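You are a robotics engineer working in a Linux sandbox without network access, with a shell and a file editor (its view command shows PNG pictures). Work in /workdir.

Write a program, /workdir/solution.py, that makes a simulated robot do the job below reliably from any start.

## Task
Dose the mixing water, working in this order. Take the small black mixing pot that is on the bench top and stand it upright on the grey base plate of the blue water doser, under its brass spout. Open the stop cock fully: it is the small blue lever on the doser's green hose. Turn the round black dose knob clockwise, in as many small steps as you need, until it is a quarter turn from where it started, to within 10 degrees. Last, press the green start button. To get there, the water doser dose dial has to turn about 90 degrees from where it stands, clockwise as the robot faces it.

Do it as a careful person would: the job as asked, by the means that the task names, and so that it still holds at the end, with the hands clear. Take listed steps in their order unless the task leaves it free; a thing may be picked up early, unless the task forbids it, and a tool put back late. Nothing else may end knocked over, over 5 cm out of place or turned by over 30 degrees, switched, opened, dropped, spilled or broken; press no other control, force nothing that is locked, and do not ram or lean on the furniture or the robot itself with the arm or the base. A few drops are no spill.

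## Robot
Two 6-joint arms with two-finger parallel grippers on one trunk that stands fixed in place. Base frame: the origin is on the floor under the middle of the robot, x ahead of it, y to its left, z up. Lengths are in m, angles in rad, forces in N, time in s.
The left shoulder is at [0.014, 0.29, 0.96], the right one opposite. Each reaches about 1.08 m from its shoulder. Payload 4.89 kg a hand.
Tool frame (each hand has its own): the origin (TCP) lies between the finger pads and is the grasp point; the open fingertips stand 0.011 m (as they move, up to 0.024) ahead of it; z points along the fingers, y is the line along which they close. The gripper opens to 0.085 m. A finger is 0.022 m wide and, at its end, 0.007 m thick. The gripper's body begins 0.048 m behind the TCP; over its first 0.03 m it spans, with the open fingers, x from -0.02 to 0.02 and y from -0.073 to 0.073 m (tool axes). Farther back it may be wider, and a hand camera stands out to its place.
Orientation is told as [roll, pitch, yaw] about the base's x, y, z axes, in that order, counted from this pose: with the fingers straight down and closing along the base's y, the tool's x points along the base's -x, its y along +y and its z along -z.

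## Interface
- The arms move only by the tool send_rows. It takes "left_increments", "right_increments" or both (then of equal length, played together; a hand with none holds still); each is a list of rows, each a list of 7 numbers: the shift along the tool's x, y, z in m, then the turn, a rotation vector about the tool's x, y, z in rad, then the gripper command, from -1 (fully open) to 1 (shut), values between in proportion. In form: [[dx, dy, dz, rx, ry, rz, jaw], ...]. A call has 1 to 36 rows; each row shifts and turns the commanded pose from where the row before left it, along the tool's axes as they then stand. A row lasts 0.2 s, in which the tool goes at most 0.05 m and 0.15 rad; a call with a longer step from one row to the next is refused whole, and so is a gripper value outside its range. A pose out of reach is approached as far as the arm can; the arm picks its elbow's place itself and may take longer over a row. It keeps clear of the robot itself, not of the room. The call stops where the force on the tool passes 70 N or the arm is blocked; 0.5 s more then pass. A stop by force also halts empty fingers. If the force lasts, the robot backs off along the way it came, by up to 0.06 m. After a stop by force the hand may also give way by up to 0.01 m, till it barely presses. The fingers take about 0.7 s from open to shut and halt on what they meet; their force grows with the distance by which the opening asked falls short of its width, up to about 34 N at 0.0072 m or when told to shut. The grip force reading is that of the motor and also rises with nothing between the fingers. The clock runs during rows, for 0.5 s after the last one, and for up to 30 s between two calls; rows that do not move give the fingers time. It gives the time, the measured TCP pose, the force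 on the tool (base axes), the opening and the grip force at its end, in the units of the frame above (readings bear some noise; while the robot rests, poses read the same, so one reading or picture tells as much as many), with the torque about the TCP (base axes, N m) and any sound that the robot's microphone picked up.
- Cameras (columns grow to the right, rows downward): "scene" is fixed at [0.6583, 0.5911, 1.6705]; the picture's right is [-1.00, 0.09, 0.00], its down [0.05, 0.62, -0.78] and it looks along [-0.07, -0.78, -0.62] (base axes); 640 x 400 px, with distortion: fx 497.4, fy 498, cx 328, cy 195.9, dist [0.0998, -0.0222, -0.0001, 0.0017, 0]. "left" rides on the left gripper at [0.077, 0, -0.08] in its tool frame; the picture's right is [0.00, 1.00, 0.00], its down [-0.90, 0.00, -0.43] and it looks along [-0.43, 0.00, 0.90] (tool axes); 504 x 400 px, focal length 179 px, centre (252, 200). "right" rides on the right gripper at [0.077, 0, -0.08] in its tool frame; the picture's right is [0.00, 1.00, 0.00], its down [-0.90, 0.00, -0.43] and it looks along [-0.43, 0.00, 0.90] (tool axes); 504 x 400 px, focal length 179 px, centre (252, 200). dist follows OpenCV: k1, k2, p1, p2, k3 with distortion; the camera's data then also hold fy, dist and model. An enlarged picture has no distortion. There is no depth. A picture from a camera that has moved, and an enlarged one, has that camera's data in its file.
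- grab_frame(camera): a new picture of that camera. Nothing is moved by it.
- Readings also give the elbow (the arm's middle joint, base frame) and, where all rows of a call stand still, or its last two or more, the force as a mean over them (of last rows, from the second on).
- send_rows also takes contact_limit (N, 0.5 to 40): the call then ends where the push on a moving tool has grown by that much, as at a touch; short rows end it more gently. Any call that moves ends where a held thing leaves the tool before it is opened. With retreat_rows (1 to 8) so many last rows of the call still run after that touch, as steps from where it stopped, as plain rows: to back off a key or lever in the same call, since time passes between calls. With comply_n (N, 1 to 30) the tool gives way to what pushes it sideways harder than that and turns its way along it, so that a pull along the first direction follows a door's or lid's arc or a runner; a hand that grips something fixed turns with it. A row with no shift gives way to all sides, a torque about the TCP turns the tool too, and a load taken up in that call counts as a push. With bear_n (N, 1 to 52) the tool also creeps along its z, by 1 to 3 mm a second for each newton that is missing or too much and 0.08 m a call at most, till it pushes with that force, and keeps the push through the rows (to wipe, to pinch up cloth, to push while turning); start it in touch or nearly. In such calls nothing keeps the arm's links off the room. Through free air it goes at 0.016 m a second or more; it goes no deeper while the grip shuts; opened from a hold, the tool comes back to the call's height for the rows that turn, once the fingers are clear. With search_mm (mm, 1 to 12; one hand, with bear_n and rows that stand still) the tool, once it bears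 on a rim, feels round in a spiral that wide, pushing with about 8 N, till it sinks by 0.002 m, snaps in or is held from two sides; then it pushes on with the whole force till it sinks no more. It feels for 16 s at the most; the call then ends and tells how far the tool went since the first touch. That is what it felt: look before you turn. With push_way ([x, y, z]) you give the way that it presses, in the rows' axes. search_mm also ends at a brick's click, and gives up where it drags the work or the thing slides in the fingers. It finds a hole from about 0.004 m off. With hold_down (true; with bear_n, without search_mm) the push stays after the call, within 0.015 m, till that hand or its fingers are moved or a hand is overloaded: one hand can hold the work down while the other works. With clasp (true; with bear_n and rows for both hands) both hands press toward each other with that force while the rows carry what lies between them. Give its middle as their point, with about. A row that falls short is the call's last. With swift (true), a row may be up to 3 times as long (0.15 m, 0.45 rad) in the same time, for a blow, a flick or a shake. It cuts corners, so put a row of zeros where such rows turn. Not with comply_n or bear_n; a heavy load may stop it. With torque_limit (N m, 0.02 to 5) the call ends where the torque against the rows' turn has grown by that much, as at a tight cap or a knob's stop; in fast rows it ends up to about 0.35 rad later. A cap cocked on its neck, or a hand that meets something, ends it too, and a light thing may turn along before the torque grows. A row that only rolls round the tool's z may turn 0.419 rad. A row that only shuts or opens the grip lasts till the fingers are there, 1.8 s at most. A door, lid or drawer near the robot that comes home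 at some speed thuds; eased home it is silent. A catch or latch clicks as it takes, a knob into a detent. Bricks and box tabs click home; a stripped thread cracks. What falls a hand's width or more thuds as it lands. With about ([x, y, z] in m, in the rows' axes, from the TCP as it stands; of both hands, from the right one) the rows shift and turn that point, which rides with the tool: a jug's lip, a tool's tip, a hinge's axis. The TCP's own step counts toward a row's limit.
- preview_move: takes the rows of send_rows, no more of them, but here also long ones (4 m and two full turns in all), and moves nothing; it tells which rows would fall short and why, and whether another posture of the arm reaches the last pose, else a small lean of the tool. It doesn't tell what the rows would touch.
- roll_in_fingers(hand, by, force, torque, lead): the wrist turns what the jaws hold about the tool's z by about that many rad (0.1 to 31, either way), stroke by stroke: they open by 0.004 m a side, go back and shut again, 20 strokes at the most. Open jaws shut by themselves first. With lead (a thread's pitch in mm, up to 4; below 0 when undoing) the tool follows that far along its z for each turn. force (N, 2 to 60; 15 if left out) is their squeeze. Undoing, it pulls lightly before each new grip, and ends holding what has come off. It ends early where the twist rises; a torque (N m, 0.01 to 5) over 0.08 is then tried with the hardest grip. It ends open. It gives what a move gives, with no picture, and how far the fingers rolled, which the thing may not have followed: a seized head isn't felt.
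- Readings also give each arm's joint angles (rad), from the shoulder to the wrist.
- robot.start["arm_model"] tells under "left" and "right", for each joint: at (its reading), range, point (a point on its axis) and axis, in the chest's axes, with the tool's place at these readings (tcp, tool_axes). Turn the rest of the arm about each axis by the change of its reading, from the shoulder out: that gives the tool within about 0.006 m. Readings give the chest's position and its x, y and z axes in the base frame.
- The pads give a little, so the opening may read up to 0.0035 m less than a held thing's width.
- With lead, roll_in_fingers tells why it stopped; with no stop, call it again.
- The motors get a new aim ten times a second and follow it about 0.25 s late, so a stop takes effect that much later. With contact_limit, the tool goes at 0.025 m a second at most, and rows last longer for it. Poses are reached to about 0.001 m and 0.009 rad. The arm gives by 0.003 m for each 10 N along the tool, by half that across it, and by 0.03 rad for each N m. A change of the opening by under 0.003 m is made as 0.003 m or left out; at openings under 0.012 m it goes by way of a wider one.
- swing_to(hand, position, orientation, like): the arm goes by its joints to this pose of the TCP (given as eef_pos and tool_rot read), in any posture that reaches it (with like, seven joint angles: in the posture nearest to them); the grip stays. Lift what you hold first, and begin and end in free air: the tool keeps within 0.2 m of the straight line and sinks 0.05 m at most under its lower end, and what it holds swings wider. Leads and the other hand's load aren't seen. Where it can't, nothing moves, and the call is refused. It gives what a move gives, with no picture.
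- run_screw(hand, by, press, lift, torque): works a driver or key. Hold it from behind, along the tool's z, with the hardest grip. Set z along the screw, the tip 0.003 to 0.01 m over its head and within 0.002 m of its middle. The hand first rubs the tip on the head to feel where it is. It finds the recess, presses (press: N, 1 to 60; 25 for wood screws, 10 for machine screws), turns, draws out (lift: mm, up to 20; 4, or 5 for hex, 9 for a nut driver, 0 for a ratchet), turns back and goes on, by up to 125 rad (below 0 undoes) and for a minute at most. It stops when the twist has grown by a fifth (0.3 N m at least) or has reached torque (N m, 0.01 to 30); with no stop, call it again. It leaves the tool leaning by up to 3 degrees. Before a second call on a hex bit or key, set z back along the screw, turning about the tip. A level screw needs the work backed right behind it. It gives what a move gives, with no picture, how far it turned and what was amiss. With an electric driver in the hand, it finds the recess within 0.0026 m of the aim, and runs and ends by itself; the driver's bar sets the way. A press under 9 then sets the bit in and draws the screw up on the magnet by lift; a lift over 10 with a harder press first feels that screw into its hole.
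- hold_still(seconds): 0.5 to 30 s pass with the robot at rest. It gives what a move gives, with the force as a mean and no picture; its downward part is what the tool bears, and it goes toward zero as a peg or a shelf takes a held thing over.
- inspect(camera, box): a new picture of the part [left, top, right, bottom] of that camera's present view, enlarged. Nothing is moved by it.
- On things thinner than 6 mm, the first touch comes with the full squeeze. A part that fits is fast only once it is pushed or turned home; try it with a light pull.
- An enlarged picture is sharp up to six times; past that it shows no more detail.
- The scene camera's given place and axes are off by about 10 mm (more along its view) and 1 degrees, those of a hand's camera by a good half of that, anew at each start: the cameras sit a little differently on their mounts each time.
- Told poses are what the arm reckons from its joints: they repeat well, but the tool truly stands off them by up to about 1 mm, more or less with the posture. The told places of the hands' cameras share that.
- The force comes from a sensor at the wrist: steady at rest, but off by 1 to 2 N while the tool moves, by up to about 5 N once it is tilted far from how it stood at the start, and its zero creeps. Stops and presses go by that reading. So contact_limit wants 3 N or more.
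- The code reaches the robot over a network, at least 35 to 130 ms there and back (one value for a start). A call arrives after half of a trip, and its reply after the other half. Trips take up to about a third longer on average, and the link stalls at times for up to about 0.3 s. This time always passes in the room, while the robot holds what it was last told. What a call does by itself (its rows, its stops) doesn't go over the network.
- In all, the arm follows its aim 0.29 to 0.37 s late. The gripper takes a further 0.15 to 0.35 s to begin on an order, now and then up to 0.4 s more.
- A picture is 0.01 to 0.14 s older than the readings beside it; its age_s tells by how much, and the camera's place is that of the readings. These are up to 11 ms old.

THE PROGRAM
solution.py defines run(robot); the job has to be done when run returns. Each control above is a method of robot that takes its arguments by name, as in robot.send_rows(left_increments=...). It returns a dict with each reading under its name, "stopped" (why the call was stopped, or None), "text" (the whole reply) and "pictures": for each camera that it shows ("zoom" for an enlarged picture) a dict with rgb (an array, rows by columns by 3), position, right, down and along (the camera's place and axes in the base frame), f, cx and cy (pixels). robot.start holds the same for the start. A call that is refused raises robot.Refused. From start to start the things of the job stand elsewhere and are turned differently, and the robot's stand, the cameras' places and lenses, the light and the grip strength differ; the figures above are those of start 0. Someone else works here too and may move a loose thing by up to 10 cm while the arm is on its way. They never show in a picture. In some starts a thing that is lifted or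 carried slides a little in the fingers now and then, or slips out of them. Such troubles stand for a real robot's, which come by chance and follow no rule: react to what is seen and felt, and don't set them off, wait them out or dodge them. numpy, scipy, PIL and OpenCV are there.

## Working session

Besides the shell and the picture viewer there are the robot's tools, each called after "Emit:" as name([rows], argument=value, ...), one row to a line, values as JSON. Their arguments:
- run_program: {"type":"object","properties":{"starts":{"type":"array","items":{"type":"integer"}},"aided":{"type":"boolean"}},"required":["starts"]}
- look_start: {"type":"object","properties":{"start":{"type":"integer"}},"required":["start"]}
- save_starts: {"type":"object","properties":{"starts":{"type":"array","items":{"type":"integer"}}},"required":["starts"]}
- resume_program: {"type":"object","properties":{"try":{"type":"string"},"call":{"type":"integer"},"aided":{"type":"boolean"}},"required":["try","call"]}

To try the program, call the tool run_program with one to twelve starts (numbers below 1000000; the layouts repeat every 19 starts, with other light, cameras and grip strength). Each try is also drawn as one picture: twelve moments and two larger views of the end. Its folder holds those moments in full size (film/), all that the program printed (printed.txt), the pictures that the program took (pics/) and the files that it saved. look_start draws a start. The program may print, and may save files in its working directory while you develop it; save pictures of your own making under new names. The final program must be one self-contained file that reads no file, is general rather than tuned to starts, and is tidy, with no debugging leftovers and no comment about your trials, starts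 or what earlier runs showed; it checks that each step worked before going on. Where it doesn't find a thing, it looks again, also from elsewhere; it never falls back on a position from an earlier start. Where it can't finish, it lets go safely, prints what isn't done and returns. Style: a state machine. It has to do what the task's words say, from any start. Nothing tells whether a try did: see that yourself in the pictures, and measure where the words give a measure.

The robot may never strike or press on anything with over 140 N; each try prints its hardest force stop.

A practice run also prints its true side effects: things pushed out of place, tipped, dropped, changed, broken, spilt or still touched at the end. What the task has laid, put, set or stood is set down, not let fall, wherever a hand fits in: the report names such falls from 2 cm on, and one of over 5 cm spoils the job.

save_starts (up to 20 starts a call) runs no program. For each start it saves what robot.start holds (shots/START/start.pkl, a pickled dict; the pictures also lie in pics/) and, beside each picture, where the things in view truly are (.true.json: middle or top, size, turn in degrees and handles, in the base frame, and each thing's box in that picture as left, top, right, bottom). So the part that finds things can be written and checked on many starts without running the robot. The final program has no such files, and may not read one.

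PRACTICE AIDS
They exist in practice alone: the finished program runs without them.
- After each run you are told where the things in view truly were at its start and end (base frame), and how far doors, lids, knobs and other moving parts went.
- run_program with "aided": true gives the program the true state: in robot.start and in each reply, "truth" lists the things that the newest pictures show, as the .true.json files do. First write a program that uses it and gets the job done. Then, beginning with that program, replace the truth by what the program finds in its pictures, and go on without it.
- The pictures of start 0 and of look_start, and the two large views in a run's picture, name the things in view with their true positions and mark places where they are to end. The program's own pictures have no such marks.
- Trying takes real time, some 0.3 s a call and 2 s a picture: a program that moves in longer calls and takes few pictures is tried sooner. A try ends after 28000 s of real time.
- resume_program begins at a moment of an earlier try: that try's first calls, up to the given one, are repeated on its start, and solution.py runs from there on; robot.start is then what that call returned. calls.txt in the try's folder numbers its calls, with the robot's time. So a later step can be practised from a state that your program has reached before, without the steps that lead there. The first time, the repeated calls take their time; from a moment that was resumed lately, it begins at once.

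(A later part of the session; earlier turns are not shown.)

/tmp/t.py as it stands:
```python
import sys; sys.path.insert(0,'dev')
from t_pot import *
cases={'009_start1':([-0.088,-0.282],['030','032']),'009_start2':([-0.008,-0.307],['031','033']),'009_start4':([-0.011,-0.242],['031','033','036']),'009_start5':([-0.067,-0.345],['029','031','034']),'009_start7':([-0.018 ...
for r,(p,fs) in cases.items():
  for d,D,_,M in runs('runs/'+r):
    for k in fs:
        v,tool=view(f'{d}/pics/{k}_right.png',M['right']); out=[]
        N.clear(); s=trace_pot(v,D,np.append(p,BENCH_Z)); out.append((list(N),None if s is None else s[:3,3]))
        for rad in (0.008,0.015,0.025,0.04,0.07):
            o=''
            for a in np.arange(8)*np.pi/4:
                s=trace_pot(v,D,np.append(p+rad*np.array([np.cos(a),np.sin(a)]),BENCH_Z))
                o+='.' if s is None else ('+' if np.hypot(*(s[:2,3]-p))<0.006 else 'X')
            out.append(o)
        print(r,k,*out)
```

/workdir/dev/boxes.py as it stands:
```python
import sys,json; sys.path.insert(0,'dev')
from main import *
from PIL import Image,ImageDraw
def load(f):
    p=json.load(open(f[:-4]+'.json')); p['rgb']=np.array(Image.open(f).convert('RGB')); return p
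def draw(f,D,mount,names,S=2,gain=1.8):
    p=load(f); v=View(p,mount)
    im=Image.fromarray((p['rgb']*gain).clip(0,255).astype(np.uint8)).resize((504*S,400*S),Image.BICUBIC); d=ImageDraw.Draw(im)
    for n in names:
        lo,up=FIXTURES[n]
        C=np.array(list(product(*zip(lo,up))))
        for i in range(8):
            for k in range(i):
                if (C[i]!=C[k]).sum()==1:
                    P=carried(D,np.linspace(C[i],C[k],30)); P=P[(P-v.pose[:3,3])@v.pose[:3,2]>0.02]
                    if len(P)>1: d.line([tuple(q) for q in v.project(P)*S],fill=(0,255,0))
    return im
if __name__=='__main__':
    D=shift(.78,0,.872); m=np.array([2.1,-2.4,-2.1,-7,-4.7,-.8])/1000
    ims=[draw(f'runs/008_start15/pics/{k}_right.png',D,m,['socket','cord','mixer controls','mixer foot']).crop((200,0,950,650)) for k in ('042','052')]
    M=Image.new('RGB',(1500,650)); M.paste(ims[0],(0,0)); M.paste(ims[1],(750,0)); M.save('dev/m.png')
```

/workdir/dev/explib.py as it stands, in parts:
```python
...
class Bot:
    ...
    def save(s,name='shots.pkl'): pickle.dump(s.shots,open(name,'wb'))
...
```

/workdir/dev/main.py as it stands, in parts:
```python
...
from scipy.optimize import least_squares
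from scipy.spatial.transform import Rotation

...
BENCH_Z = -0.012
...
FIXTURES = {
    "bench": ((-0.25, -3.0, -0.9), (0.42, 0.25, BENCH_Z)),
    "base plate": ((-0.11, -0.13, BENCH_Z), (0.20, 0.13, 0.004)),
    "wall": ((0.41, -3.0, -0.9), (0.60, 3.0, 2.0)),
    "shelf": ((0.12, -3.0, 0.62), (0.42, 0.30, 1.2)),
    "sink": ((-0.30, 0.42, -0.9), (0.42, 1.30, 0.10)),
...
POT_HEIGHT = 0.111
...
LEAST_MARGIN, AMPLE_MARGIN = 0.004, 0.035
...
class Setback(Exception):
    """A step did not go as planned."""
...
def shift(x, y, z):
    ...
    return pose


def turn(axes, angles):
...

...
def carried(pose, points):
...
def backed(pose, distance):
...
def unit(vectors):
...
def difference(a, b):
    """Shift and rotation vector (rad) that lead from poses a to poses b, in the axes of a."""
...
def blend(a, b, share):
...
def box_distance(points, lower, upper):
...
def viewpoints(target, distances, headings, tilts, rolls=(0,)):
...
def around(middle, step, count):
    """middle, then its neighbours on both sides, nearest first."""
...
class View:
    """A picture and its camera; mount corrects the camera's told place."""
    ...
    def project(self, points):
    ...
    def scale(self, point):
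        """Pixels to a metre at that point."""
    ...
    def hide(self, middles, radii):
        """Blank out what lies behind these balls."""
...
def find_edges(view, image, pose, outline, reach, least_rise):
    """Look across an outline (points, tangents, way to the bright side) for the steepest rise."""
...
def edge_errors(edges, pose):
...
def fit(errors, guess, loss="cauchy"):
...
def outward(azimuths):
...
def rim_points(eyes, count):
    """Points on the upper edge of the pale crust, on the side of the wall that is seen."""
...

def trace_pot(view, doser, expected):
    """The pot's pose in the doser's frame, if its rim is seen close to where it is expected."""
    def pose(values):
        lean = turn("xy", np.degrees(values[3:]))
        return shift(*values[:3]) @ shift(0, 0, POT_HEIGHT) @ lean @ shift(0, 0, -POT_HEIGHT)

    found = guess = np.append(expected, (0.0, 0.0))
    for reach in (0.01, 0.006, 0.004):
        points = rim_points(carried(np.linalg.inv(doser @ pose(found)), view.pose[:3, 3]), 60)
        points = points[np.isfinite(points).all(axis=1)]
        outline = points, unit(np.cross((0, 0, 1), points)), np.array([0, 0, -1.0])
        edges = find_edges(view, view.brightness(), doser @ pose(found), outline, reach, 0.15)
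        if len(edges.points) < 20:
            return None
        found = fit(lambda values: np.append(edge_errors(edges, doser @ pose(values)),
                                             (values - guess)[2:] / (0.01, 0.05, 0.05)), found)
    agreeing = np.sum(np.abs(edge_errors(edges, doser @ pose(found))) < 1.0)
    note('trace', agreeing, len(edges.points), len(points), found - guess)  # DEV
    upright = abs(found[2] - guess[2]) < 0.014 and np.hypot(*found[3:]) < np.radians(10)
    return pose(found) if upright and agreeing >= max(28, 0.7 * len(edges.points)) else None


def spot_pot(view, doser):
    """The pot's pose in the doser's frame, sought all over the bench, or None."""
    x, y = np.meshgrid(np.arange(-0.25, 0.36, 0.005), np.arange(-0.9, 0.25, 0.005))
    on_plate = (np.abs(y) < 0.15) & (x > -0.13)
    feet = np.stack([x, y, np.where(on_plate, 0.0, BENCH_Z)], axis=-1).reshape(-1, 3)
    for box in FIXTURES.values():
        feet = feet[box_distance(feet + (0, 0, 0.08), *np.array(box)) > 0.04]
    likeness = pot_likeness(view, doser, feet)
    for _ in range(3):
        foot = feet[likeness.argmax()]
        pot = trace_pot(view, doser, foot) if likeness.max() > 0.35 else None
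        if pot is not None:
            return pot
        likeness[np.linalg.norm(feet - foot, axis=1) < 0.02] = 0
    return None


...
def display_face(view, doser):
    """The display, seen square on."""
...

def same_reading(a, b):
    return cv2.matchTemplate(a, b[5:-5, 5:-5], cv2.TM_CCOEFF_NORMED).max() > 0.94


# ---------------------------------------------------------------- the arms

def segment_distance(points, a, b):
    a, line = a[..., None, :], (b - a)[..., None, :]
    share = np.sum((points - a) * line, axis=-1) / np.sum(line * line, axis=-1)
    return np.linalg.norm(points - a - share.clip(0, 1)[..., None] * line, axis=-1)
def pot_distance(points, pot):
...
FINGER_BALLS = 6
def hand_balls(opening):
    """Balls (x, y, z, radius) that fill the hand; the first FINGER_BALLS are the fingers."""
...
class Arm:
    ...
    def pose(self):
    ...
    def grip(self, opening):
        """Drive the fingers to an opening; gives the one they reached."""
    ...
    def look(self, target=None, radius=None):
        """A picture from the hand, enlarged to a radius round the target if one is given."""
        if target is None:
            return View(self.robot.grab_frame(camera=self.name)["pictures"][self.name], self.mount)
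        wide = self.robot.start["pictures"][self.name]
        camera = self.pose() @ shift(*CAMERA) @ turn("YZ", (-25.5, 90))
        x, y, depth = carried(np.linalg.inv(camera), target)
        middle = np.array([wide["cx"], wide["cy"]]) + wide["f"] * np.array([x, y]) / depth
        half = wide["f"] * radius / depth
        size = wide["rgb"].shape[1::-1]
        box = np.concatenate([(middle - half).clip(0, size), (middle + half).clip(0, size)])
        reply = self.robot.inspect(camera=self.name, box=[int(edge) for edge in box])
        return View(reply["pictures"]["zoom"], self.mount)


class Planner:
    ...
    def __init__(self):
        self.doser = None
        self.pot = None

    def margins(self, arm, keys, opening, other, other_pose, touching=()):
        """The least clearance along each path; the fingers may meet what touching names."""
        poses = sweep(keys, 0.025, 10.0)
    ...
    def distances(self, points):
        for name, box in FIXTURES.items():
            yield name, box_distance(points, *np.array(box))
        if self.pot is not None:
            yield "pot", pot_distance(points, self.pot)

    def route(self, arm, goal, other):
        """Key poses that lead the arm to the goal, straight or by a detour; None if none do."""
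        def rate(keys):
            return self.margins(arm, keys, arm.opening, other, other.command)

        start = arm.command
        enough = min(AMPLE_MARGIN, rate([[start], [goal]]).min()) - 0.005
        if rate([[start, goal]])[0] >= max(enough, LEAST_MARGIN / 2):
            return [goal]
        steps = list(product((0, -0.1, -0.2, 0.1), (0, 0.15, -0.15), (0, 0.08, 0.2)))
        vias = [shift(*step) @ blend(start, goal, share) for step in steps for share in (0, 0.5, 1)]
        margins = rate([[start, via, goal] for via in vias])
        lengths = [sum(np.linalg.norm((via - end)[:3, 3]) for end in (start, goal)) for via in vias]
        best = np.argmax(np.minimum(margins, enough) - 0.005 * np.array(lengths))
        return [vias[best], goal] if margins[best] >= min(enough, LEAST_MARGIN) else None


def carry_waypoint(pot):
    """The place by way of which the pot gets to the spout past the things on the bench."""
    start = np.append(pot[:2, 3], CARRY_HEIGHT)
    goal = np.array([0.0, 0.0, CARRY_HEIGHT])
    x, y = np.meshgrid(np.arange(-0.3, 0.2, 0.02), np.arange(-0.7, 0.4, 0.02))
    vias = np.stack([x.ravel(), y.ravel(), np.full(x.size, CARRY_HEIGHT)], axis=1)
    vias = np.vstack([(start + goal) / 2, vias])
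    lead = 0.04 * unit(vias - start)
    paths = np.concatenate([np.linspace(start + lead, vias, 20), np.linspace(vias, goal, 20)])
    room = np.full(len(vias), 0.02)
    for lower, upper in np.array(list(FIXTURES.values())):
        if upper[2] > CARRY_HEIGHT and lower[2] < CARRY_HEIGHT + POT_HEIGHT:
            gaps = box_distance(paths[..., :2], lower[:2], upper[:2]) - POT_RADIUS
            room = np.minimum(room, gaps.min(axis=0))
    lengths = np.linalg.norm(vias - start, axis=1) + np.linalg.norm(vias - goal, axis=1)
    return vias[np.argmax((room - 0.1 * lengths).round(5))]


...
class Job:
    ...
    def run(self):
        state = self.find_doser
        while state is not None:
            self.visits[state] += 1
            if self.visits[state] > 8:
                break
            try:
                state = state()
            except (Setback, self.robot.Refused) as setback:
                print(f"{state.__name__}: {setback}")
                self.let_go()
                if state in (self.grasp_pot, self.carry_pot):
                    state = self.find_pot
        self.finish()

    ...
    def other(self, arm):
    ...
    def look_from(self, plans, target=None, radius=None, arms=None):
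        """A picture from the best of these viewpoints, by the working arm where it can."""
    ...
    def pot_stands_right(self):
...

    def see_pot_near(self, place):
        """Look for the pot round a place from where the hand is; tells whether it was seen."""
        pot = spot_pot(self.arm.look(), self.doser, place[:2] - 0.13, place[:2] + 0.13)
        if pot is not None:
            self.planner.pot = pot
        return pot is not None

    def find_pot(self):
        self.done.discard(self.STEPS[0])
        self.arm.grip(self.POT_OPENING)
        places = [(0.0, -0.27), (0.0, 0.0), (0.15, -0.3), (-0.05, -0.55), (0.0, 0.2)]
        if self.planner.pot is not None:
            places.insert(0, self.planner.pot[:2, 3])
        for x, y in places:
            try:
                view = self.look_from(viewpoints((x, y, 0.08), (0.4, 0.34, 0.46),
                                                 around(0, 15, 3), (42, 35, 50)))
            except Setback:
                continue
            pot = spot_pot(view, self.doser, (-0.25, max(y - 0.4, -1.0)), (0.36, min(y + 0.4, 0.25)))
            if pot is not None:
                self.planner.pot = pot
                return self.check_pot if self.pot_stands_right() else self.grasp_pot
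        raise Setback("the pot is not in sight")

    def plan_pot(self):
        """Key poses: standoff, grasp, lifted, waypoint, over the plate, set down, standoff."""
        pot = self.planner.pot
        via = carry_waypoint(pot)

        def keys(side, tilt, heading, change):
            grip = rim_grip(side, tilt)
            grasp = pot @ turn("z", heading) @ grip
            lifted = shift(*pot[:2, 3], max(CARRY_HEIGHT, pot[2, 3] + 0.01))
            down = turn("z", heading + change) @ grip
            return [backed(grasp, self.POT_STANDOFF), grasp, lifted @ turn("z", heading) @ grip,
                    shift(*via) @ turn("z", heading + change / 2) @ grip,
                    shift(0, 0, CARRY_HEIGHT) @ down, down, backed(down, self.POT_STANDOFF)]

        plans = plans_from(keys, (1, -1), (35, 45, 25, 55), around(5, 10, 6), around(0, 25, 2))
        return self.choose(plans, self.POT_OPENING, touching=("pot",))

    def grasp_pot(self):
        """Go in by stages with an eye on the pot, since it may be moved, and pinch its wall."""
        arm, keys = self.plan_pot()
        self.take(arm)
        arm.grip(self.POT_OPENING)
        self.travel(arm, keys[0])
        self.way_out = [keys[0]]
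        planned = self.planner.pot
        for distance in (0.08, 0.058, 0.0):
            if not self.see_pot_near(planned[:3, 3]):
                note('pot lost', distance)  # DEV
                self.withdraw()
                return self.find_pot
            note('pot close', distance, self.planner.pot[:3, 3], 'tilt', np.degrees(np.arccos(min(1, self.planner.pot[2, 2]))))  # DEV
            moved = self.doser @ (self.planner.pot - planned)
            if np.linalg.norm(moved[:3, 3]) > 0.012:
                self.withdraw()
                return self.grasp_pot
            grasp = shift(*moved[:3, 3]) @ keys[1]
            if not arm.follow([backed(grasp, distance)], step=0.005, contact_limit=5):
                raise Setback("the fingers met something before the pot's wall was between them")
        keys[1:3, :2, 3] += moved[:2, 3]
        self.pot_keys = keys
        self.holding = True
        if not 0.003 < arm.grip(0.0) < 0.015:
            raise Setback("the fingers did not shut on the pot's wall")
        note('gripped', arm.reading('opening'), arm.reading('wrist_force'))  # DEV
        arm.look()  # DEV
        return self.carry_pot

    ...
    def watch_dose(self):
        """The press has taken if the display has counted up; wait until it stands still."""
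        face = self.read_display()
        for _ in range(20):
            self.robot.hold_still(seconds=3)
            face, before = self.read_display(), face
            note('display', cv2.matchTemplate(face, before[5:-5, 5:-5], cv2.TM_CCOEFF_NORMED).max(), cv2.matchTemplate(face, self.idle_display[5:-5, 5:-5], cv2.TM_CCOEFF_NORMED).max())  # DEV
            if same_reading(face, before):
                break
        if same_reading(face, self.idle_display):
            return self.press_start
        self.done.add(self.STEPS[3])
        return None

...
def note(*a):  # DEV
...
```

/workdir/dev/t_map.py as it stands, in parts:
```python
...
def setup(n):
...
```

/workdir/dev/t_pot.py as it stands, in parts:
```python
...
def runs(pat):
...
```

```bash
cd /workdir; python3 - <<'E'
s=open('dev/main.py').read()
def rep(a,b,n=1):
    global s
    assert s.count(a)==n,(a,s.count(a))
    s=s.replace(a,b)
rep('''    agreeing = np.sum(np.abs(edge_errors(edges, doser @ pose(found))) < 1.0)
''','''    slack = max(1.0, 0.0013 * view.scale(carried(doser, found[:3] + (0, 0, POT_HEIGHT))))
    agreeing = np.sum(np.abs(edge_errors(edges, doser @ pose(found))) < slack)
''')
rep('''def same_reading(a, b):
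    return cv2.matchTemplate(a, b[5:-5, 5:-5], cv2.TM_CCOEFF_NORMED).max() > 0.94
''','''def same_reading(a, b):
    """Whether two faces of the display, laid on each other, agree in every stroke."""
    a = a[6:-6, 6:-6]
    x, y = cv2.minMaxLoc(cv2.matchTemplate(b, a, cv2.TM_CCOEFF_NORMED))[3]
    b = b[y:y + a.shape[0], x:x + a.shape[1]]
    a, b = ((face - face.mean()) / (face.std() + 1e-6) for face in (a, b))
    note('reading gap', np.abs(cv2.blur(a - b, (7, 7))).max())  # DEV
    return np.abs(cv2.blur(a - b, (7, 7))).max() < 1.1
''')
i=s.index("            note('display'"); s=s[:i]+s[s.index('\n',i)+1:]

# hide the fingers in wide pictures
rep('''            return View(self.robot.grab_frame(camera=self.name)["pictures"][self.name], self.mount)
''','''            view = View(self.robot.grab_frame(camera=self.name)["pictures"][self.name], self.mount)
            fingers = hand_balls(self.opening)[:FINGER_BALLS + 2]
            view.hide(carried(self.pose(), fingers[:, :3]), fingers[:, 3])
            return view
''')
rep('''        if self.pot is not None:
            yield "pot", pot_distance(points, self.pot)
''','''        if self.pot is None:
            yield "pot", box_distance(points, *np.array(FIXTURES["bench"])) - POT_HEIGHT
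        else:
            yield "pot", pot_distance(points, self.pot)
''')
a=s.index('    def route(self'); b=s.index('def carry_waypoint')
s=s[:a]+'''    def route(self, arm, goal, other):
        """Key poses that lead the arm to the goal, straight or by detours; None if none do."""
        def rate(keys):
            return self.margins(arm, keys, arm.opening, other, other.command)

        start = arm.command
        enough = min(AMPLE_MARGIN, rate([[start], [goal]]).min()) - 0.005
        if rate([[start, goal]])[0] >= max(enough, LEAST_MARGIN / 2):
            return [goal]
        vias = np.array([backed(start, 0.08), backed(goal, 0.08)] + [
            shift(*self.random.uniform((-0.25, -0.25, -0.05), (0.25, 0.25, 0.25)))
            @ blend(start, goal, self.random.uniform()) @ turn("xyz", self.random.normal(0, 15, 3))
            for _ in range(200)])
        nodes = np.array([start, goal, *vias[rate(vias[:, None]) >= enough][:26]])
        pairs = np.transpose(np.triu_indices(len(nodes), 1))
        margins = rate(nodes[pairs])
        offset, spin = difference(nodes[pairs[:, 0]], nodes[pairs[:, 1]])
        costs = np.full((len(nodes), len(nodes)), np.inf)
        costs[tuple(pairs.T)] = np.where(
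            margins < min(enough, LEAST_MARGIN), np.inf,
            0.1 + np.linalg.norm(offset, axis=1) + 0.15 * np.linalg.norm(spin, axis=1)
            + 40 * (enough - margins).clip(min=0))
        lengths, onward = dijkstra(costs, directed=False, indices=1, return_predecessors=True)
        if not np.isfinite(lengths[0]):
            return None
        way = [onward[0]]
        while way[-1] != 1:
            way.append(onward[way[-1]])
        note('detour', len(way), lengths[0], enough)  # DEV
        return list(nodes[way])


'''+s[b:]
rep('''        self.doser = None
        self.pot = None

    def margins''','''        self.doser = None
        self.pot = None
        self.random = np.random.default_rng(0)

    def margins''')
rep("from scipy.spatial.transform","from scipy.sparse.csgraph import dijkstra\nfrom scipy.spatial.transform")

a=s.index('    def see_pot_near('); b=s.index('    def plan_pot(')
s=s[:a]+'''    def see_pot_near(self, place):
        """Look for the pot at a place from where the hand is; tells whether it was seen."""
        pot = trace_pot(self.arm.look(), self.doser, place)
        if pot is not None:
            self.planner.pot = pot
        return pot is not None

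    def find_pot(self):
        """Look where the pot was last seen, then along the bench."""
        self.done.discard(self.STEPS[0])
        self.arm.grip(self.POT_OPENING)
        places = [(-0.05, -0.27), (-0.16, -0.25), (0.15, -0.32), (-0.05, 0.0), (-0.1, -0.5),
                  (-0.1, 0.2)]
        if self.planner.pot is not None:
            places.insert(0, self.planner.pot[:2, 3])
        for x, y in places:
            try:
                view = self.look_from(viewpoints((x, y, 0.06), (0.45, 0.39, 0.33),
                                                 around(0, 15, 3), (42, 34, 50)))
            except Setback:
                continue
            pot = spot_pot(view, self.doser)
            if pot is not None:
                self.planner.pot = pot
                return self.check_pot if self.pot_stands_right() else self.grasp_pot
        raise Setback("the pot is not in sight")

'''+s[b:]
rep("if not self.see_pot_near(planned[:3, 3]):","if not self.see_pot_near(self.planner.pot[:3, 3]):")
rep("if self.visits[state] > 8:","if self.visits[state] > 12:")
open('dev/main.py','w').write(s)
E
cat > /tmp/t2.py <<'E'
import sys; sys.path.insert(0,'dev')
from t_pot import *
import t_map,time
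j,p=setup(13); j.planner.pot=shift(p[0],p[1],BENCH_Z)
arm,keys=j.plan_pot(); o=j.other(arm); o.command=o.rest; arm.opening=0.045
main.note=print
for k in ('033','038'):
    v,tool=view(f'runs/009_start13/pics/{k}_right.png',np.zeros(6)); arm.command=tool
    for i in range(3):
        t=time.time(); r=j.planner.route(arm,keys[0],o); print(None if r is None else [x[:3,3] for x in r],time.time()-t)
for d,D,p,M in runs('runs/00[89]*'):
    fs=sorted(glob.glob(d+'/pics/*_zoom.png'))[-4:]
    if 'dosed' not in open(d+'/printed.txt').read(): continue
    faces=[display_face(View(load(f),M['left']),D) for f in fs]
    print(d); [same_reading(faces[-1],f) for f in faces[-4:-1]]
E
python3 /tmp/t2.py | sed 's/array//g' | tr '\n' ' ' | sed 's/runs/\nruns/g; s/detour/\ndetour/g'; python3 /tmp/t.py | sed 's/array//g'
```

```text
009_start1 030 ([44, 51, 54], ([-0.089, -0.282, -0.01 ])) ++++++++ ++++++++ +++++... X....... ........
009_start1 032 ([44, 47, 54], ([-0.088, -0.282, -0.011])) ++++++++ ++++X..+ X+.++X.. X....... ........
009_start2 031 ([36, 48, 54], ([-0.009, -0.308, -0.01 ])) ++++++++ ++++..++ ++.+..+. X....... ........
009_start2 033 ([39, 45, 54], ([-0.009, -0.307, -0.011])) ++++++++ ++++.X.+ ++...X++ ........ ........
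009_start4 031 ([47, 53, 54], ([-0.012, -0.242, -0.01 ])) ++++++++ ++++++++ +..X++++ X..+.... ........
009_start4 033 ([42, 47, 55], ([-0.012, -0.242, -0.011])) ++++++++ ++++++++ ++...+.+ X....... ........
009_start4 036 ([40, 45, 54], ([-0.012, -0.242, -0.012])) ++++++++ +++.X+++ ++X...X+ ........ ........
009_start5 029 ([42, 54, 54], ([-0.069, -0.346, -0.011])) ++++++++ ++++++++ +++++++X .+..X... ........
009_start5 031 ([41, 48, 55], ([-0.068, -0.346, -0.012])) ++++++++ ++++...+ +++++.+. ........ ........
009_start5 034 ([38, 47, 56], ([-0.068, -0.345, -0.012])) ++++++++ ++++.+.+ ++++.... ........ ........
009_start7 029 ([43, 50, 54], ([-0.019, -0.223, -0.011])) ++++++++ ++++++++ +.+++.X. ........ ........
009_start7 031 ([38, 46, 54], ([-0.019, -0.223, -0.011])) ++++++++ ++++XX++ ++....+. ........ ........
009_start7 034 ([38, 45, 54], ([-0.018, -0.223, -0.012])) ++++++++ +++.X+++ +++..+++ ........ ........
008_start15 029 ([50, 54, 54], ([ 0.182, -0.345, -0.011])) ++++++++ ++++++++ ++++++++ +.....++ ........
008_start12 034 ([52, 55, 55], ([ 0.091, -0.336, -0.013])) ++++++++ +++++++. +++++X++ .+..XX.+ ........Traceback (most recent call last):
  File "/tmp/t2.py", line 5, in <module>
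    arm,keys=j.plan_pot(); o=j.other(arm); o.command=o.rest; arm.opening=0.045
             ~~~~~~~~~~^^
  File "/workdir/dev/main.py", line 916, in plan_pot
    return self.choose(plans, self.POT_OPENING, touching=("pot",))
           ~~~~~~~~~~~^^^^^^^^^^^^^^^^^^^^^^^^^^^^^^^^^^^^^^^^^^^^
  File "/workdir/dev/main.py", line 757, in choose
    note('choose', arm.name, 'margin', margins[scores.argmax()], 'best', margins.max(), 'rank', ranks[scores.argmax()])  # DEV
    ~~~~^^^^^^^^^^^^^^^^^^^^^^^^^^^^^^^^^^^^^^^^^^^^^^^^^^^^^^^^^^^^^^^^^^^^^^^^^^^^^^^^^^^^^^^^^^^^^^^^^^^^^^^^^^^^^^^
  File "/workdir/dev/t_pot.py", line 8, in <lambda>
    main.note=lambda *a: N.extend(int(x) for x in a[1:4])
                         ~~~~~~~~^^^^^^^^^^^^^^^^^^^^^^^^
  File "/workdir/dev/t_pot.py", line 8, in <genexpr>
    main.note=lambda *a: N.extend(int(x) for x in a[1:4])
                                  ~~~^^^
ValueError: invalid literal for int() with base 10: 'right'
```

```bash
cd /workdir; python3 - <<'E'
s=open('dev/main.py').read()
a=s.index('def trace_pot('); b=s.index('def spot_pot(')
s=s[:a]+'''def fit_rim(view, doser, foot):
    """Fit a pot near that foot to the picture: how many rim points agree, and its pose."""
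    def pose(values):
        lean = turn("xy", np.degrees(values[3:]))
        return shift(*values[:3]) @ shift(0, 0, POT_HEIGHT) @ lean @ shift(0, 0, -POT_HEIGHT)

    brightness = view.brightness()
    found = guess = np.append(foot, (0.0, 0.0))
    for reach in (0.01, 0.006, 0.004):
        points = rim_points(carried(np.linalg.inv(doser @ pose(found)), view.pose[:3, 3]), 60)
        points = points[np.isfinite(points).all(axis=1)]
        outline = points, unit(np.cross((0, 0, 1), points)), np.array([0, 0, -1.0])
        edges = find_edges(view, brightness, doser @ pose(found), outline, reach, 0.15)
        if len(edges.points) < 20:
            return 0, None
        found = fit(lambda values: np.append(edge_errors(edges, doser @ pose(values)),
                                             (values - guess)[2:] / (0.01, 0.05, 0.05)), found)
    slack = max(1.0, 0.0013 * view.scale(carried(doser, found[:3] + (0, 0, POT_HEIGHT))))
    agreeing = np.sum(np.abs(edge_errors(edges, doser @ pose(found))) < slack)
    upright = abs(found[2] - guess[2]) < 0.014 and np.hypot(*found[3:]) < np.radians(10)
    return (agreeing if upright and agreeing > 0.7 * len(edges.points) else 0), pose(found)


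def trace_pot(view, doser, foot):
    """The pot's pose in the doser's frame, if its rim is seen close to that place, or None."""
    nudges = [np.zeros(3), *0.018 * outward(np.radians(np.arange(0, 360, 60)))]
    agreeing, pot = max((fit_rim(view, doser, foot + nudge) for nudge in nudges),
                        key=lambda result: result[0])
    note('trace', agreeing, 0, 0)  # DEV
    return pot if agreeing >= 28 else None


'''+s[b:]
open('dev/main.py','w').write(s)
E
sed -i 's/^j,p=setup(13)/main.note=lambda *a:None\nj,p=setup(13)/' /tmp/t2.py
python3 /tmp/t2.py | sed 's/array//g' | tr '\n' ' ' | sed 's/runs/\nruns/g; s/detour/\ndetour/g' | cut -c1-250; time python3 /tmp/t.py | sed 's/array//g'; wc -l dev/main.py
```

```text
detour 2 0.6380569269905083 0.025060056090796885 [([ 0.489, -0.66 ,  1.145]), ([ 0.377, -0.471,  1.062])] 0.5934996604919434 
detour 2 0.6718798756923026 0.025060056090796885 [([ 0.367, -0.463,  1.052]), ([ 0.377, -0.471,  1.062])] 0.6365494728088379 
detour 2 0.6955722651380347 0.025060056090796885 [([ 0.501, -0.528,  1.22 ]), ([ 0.377, -0.471,  1.062])] 0.6138811111450195 
detour 4 1.2147663525890133 0.025060056090796885 [([ 0.165, -0.785,  1.12 ]), ([ 0.401, -0.582,  1.113]), ([ 0.4  , -0.488,  1.075]), ([ 0.377, -0.471,  1.062])] 0.7043876647949219 
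detour 3 1.3566841155998381 0.025060056090796885 [([ 0.158, -0.747,  1.206]), ([ 0.419, -0.629,  1.258]), ([ 0.377, -0.471,  1.062])] 0.8986184597015381 
detour 3 1.1249692079238303 0.025060056090796885 [([ 0.291, -0.738,  1.211]), ([ 0.397, -0.573,  1.033]), ([ 0.377, -0.471,  1.062])] 0.8816072940826416 
runs/008_start11 reading gap 2.12274 reading gap 2.8785758 reading gap 0.0775438 
runs/008_start12 reading gap 1.7749422 reading gap 2.2866476 reading gap 0.29188398 
runs/008_start15 reading gap 1.6714579 reading gap 2.4497736 reading gap 0.059276957 
runs/008_start8 reading gap 2.3435822 reading gap 2.4123795 reading gap 0.07783341 
runs/009_start1 reading gap 1.7728912 reading gap 2.3332047 reading gap 0.03457367 
runs/009_start4 reading gap 2.357783 reading gap 2.374059 reading gap 0.33119392 
runs/009_start5 reading gap 1.7031574 reading gap 2.2826097 reading gap 0.051012117 
runs/009_start6 reading gap 2.3877058 reading gap 2.4951644 reading gap 0.216908 
009_start1 030 ([44, 0, 0], ([-0.089, -0.282, -0.01 ])) ++++++++ ++++++++ ++++++++ ++.++..+ ........
009_start1 032 ([45, 0, 0], ([-0.088, -0.282, -0.011])) ++++++++ ++++++++ ++++++++ +X.++..+ ........
009_start2 031 ([40, 0, 0], ([-0.009, -0.308, -0.011])) ++++++++ ++++++++ ++++++++ ++++..++ ........
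009_start2 033 ([40, 0, 0], ([-0.008, -0.307, -0.011])) ++++++++ ++++++++ +++++X++ .+++..X+ ........
009_start4 031 ([49, 0, 0], ([-0.012, -0.242, -0.01 ])) ++++++++ ++++++++ ++++++++ ++.+++++ ........
009_start4 033 ([44, 0, 0], ([-0.012, -0.242, -0.011])) ++++++++ ++++++++ ++++++++ +XXX..++ ........
009_start4 036 ([41, 0, 0], ([-0.012, -0.242, -0.012])) ++++++++ ++++++++ ++++++++ ++++...+ ........
009_start5 029 ([47, 0, 0], ([-0.068, -0.346, -0.011])) ++++++++ ++++++++ ++++++++ +++X++++ ........
009_start5 031 ([43, 0, 0], ([-0.068, -0.346, -0.011])) ++++++++ ++++++++ ++++++++ +++.++++ ........
009_start5 034 ([42, 0, 0], ([-0.068, -0.345, -0.012])) ++++++++ ++++++++ ++++++++ ++XX...+ ........
009_start7 029 ([45, 0, 0], ([-0.018, -0.224, -0.011])) ++++++++ ++++++++ ++++++++ +..++..+ ........
009_start7 031 ([39, 0, 0], ([-0.019, -0.223, -0.011])) +++X++++ ++++++++ ++++++++ ++X++X+X ........
009_start7 034 ([40, 0, 0], ([-0.018, -0.223, -0.012])) ++++++++ ++++++++ ++++++++ +++...++ ........
008_start15 029 ([52, 0, 0], ([ 0.182, -0.345, -0.011])) ++++++++ ++++++++ ++++++++ +++XX+++ ........
008_start12 034 ([53, 0, 0], ([ 0.091, -0.336, -0.013])) ++++++++ ++++++++ ++++++++ +++++X++ ........
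1138 dev/main.py
real	1m37.944s
user	1m37.392s
sys	0m0.048s
```

```bash
cd /workdir; cat > /tmp/t3.py <<'E'
import sys; sys.path.insert(0,'dev')
from t_pot import *
ims=[]
for r,k,p in [('009_start7','031',[-0.018,-0.224]),('009_start2','033',[-0.008,-0.307])]:
  for d,D,_,M in runs('runs/'+r):
    f=f'{d}/pics/{k}_right.png'; v,tool=view(f,M['right'])
    n,P=fit_rim(v,D,np.append(p,BENCH_Z))
    pts=rim_points(carried(np.linalg.inv(D@P),v.pose[:3,3]),60); pts=pts[np.isfinite(pts).all(1)]
    e=find_edges(v,v.brightness(),D@P,(pts,unit(np.cross((0,0,1),pts)),np.array([0,0,-1.])),0.004,0.15)
    S=4; im=Image.fromarray((np.nan_to_num(v.rgb,nan=0)*1.6).clip(0,255).astype(np.uint8)).resize((504*S,400*S),Image.BICUBIC); dr=ImageDraw.Draw(im)
    for q in v.project(carried(D@P,pts))*S: dr.ellipse([*(q-2),*(q+2)],fill=(0,255,0))
    for q in e.pixels*S: dr.ellipse([*(q-2),*(q+2)],fill=(255,0,0))
    ims.append(im.crop((350,400,1150,1100))); print(n,edge_errors(e,D@P).round(1))
M=Image.new('RGB',(1600,700)); M.paste(ims[0],(0,0)); M.paste(ims[1],(800,0)); M.save('dev/m.png')
E
python3 /tmp/t3.py
```

```text
38 [ 0.3 -0.2 -0.8  2.6 -0.5 -0.3  0.1  0.2  1.3 -2.3  0.   0.5 -3.8  0.2  0.3 -0.7 -0.9 -0.9  0.   0.4  0.8  1.3  2.  -4.  -2.8  1.9  1.6  0.   0.3 -0.4 -0.5 -0.1 -0.3  0.1 -0.4  0.4 -0.3  0.1 -0.2
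  0.1  0.1  0.1  0.1  0.2  0.3  0. ]
39 [-0.2 -0.1 -0.2  0.1  0.1  0.8  0.   0.3 -0.4  3.7  3.8  3.9  3.4 -0.1 -0.5 -0.4  4.  -0.5  4.4  0.3  0.3  0.5  1.   0.3  0.7 -0.4  0.1 -0.3  0.  -0.2 -0.  -0.1 -0.2  0.1 -0.3  0.4 -0.2  0.5 -0.
  0.5 -0.1  0.3 -0.1 -0.1  0.2]
```

View /workdir/dev/m.png

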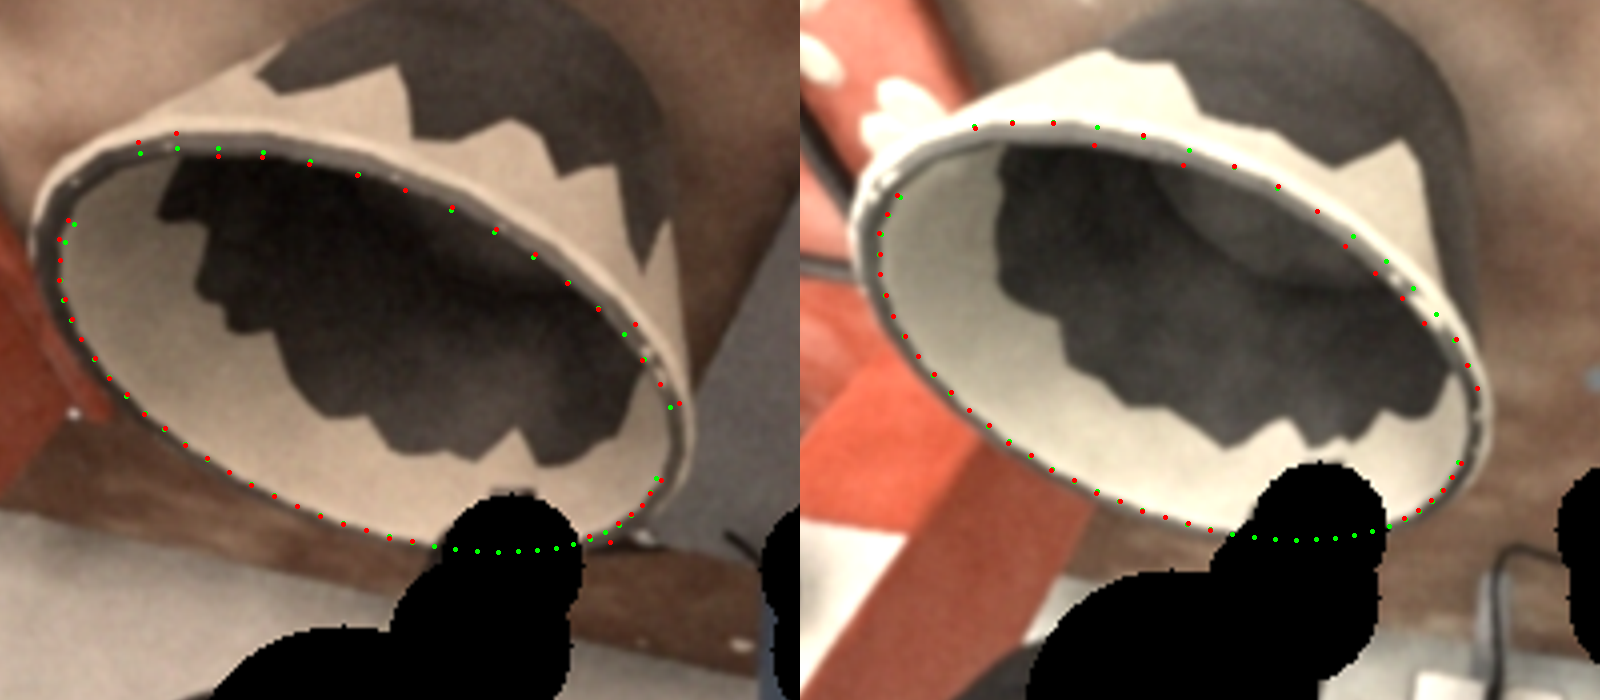

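```bash
cd /workdir; python3 - <<'E'
s=open('dev/main.py').read()
def rep(a,b,n=1):
    global s
    assert s.count(a)==n,(a,s.count(a))
    s=s.replace(a,b)
rep('''def fit_rim(view, doser, foot):''','''def fit_rim(view, light, doser, foot):''')
rep('''    brightness = view.brightness()
    found = guess''','''    found = guess''')
rep("edges = find_edges(view, brightness, doser @ pose(found), outline, reach, 0.15)","edges = find_edges(view, light, doser @ pose(found), outline, reach, 0.12)")
rep('''    nudges = [np.zeros(3)''','''    light = view.rgb.mean(axis=2) / np.nanmedian(view.rgb)
    nudges = [np.zeros(3)''')
rep("fit_rim(view, doser, foot + nudge)","fit_rim(view, light, doser, foot + nudge)")
open('dev/main.py','w').write(s)
E
sed -i 's/for rad in (0.008,0.015,0.025,0.04,0.07)/for rad in (0.008,0.02,0.04)/' /tmp/t.py; python3 /tmp/t.py | sed 's/array//g'; grep -c '' dev/main.py; grep -c '^$' dev/main.py; grep -n '^def \|^class \|^    def ' dev/main.py | awk -F'[ (]+' '{printf "%s:%s ", $1,($2=="def"?$3:$2)}'
```

```text
009_start1 030 ([50, 0, 0], ([-0.089, -0.282, -0.01 ])) ++++++++ ++++++++ ++.++..+
009_start1 032 ([47, 0, 0], ([-0.088, -0.282, -0.011])) ++++++++ ++++++++ +X+++X.+
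009_start2 031 ([48, 0, 0], ([-0.009, -0.307, -0.011])) ++++++++ ++++++++ ++++X.++
009_start2 033 ([44, 0, 0], ([-0.009, -0.307, -0.012])) ++++++++ ++++++++ +++XX.++
009_start4 031 ([51, 0, 0], ([-0.012, -0.242, -0.011])) ++++++++ ++++++++ ++++++++
009_start4 033 ([47, 0, 0], ([-0.012, -0.243, -0.011])) ++++++++ ++++++++ +++...++
009_start4 036 ([45, 0, 0], ([-0.011, -0.242, -0.012])) ++++++++ ++++++++ ++++..++
009_start5 029 ([53, 0, 0], ([-0.068, -0.346, -0.012])) ++++++++ ++++++++ +++X++++
009_start5 031 ([45, 0, 0], ([-0.068, -0.346, -0.012])) ++++++++ ++++++++ +++..+.+
009_start5 034 ([46, 0, 0], ([-0.068, -0.345, -0.013])) ++++++++ ++++++++ ++X.+X++
009_start7 029 ([48, 0, 0], ([-0.019, -0.223, -0.011])) ++++++++ ++++++++ +..+++.+
009_start7 031 ([44, 0, 0], ([-0.019, -0.224, -0.012])) ++++++++ ++++++++ ++XX.X.+
009_start7 034 ([46, 0, 0], ([-0.019, -0.223, -0.012])) ++++++++ ++++++++ ++++.+++
008_start15 029 ([53, 0, 0], ([ 0.182, -0.345, -0.012])) ++++++++ ++++++++ +++X++++
008_start12 034 ([55, 0, 0], ([ 0.091, -0.336, -0.013])) ++++++++ ++++++++ ++++++++
1138
183
85:class:Setback 91:def:shift 97:def:turn 103:def:attitude 108:def:carried 112:def:backed 116:def:unit 120:def:difference 127:def:displaced 136:def:blend 141:def:sweep 155:def:box_distance 164:def:plans_from 170:def:viewpoints 171::keys 177:def:around 184:class:View: 187::__init__ 194::set_mount 197::project 201::ray 204::scale 208::hide 214::brightness 217::excess 223:def:sample 233:def:find_edges 251:def:edge_errors 256:def:fit 261:def:level_pose 266:def:label_outline 279:def:round_spots 287:def:poses_from_buttons 302:def:spot_panel 332:def:outward 336:def:facing 342:def:rim_points 350:def:quantile 357:def:pot_likeness 374:def:fit_rim 376::pose 396:def:trace_pot 406:def:spot_pot 423:def:stripe_angle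 425::contrast 438:def:display_face 446:def:same_reading 458:def:segment_distance 464:def:pot_distance 473:def:hand_balls 485:class:Arm: 488::__init__ 510::reading 513::pose 517::links 546::follow 560::settle 566::grip 573::look 591:class:Planner: 594::__init__ 599::margins 626::distances 634::route 666:def:carry_waypoint 684:def:rim_grip 692:class:Job: 700::__init__ 715::run 733::doser 736::other 739::travel 750::park 754::choose 771::take 778::look_from 788::withdraw 795::let_go 809::find_doser 823::survey_doser 831::survey_panel 853::fit_sightings 877::pot_stands_right 883::see_pot_near 890::find_pot 910::plan_pot 927::grasp_pot 957::carry_pot 979::check_pot 987::read_lever 1000::open_cock 1034::read_knob 1045::turn_knob 1079::read_display 1085::press_start 1109::watch_dose 1122::finish 1132:def:run 1136:def:note 
```

```bash
cd /workdir; sed -i 's/agreeing > 0.7 \* len(edges.points)/agreeing > 0.8 * len(edges.points)/' dev/main.py; cp dev/main.py solution.py; cat > dev/sm.sh <<'E'
#!/bin/bash
# compact notes of a run batch
for d in runs/$1_*; do echo "== $d"; grep -vE 'choose|trace|rough|fit |reading gap' $d/notes.txt | sed 's/^ *//; s/stopped in row/stop/; s/ (right.\{0,5\} / R /; s/ (left.\{0,6\} / L /; s/  */ /g' | grep -E "${2:-.}" | cut -c1-110; done
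E
chmod +x dev/sm.sh
```

```text
(no output)
```

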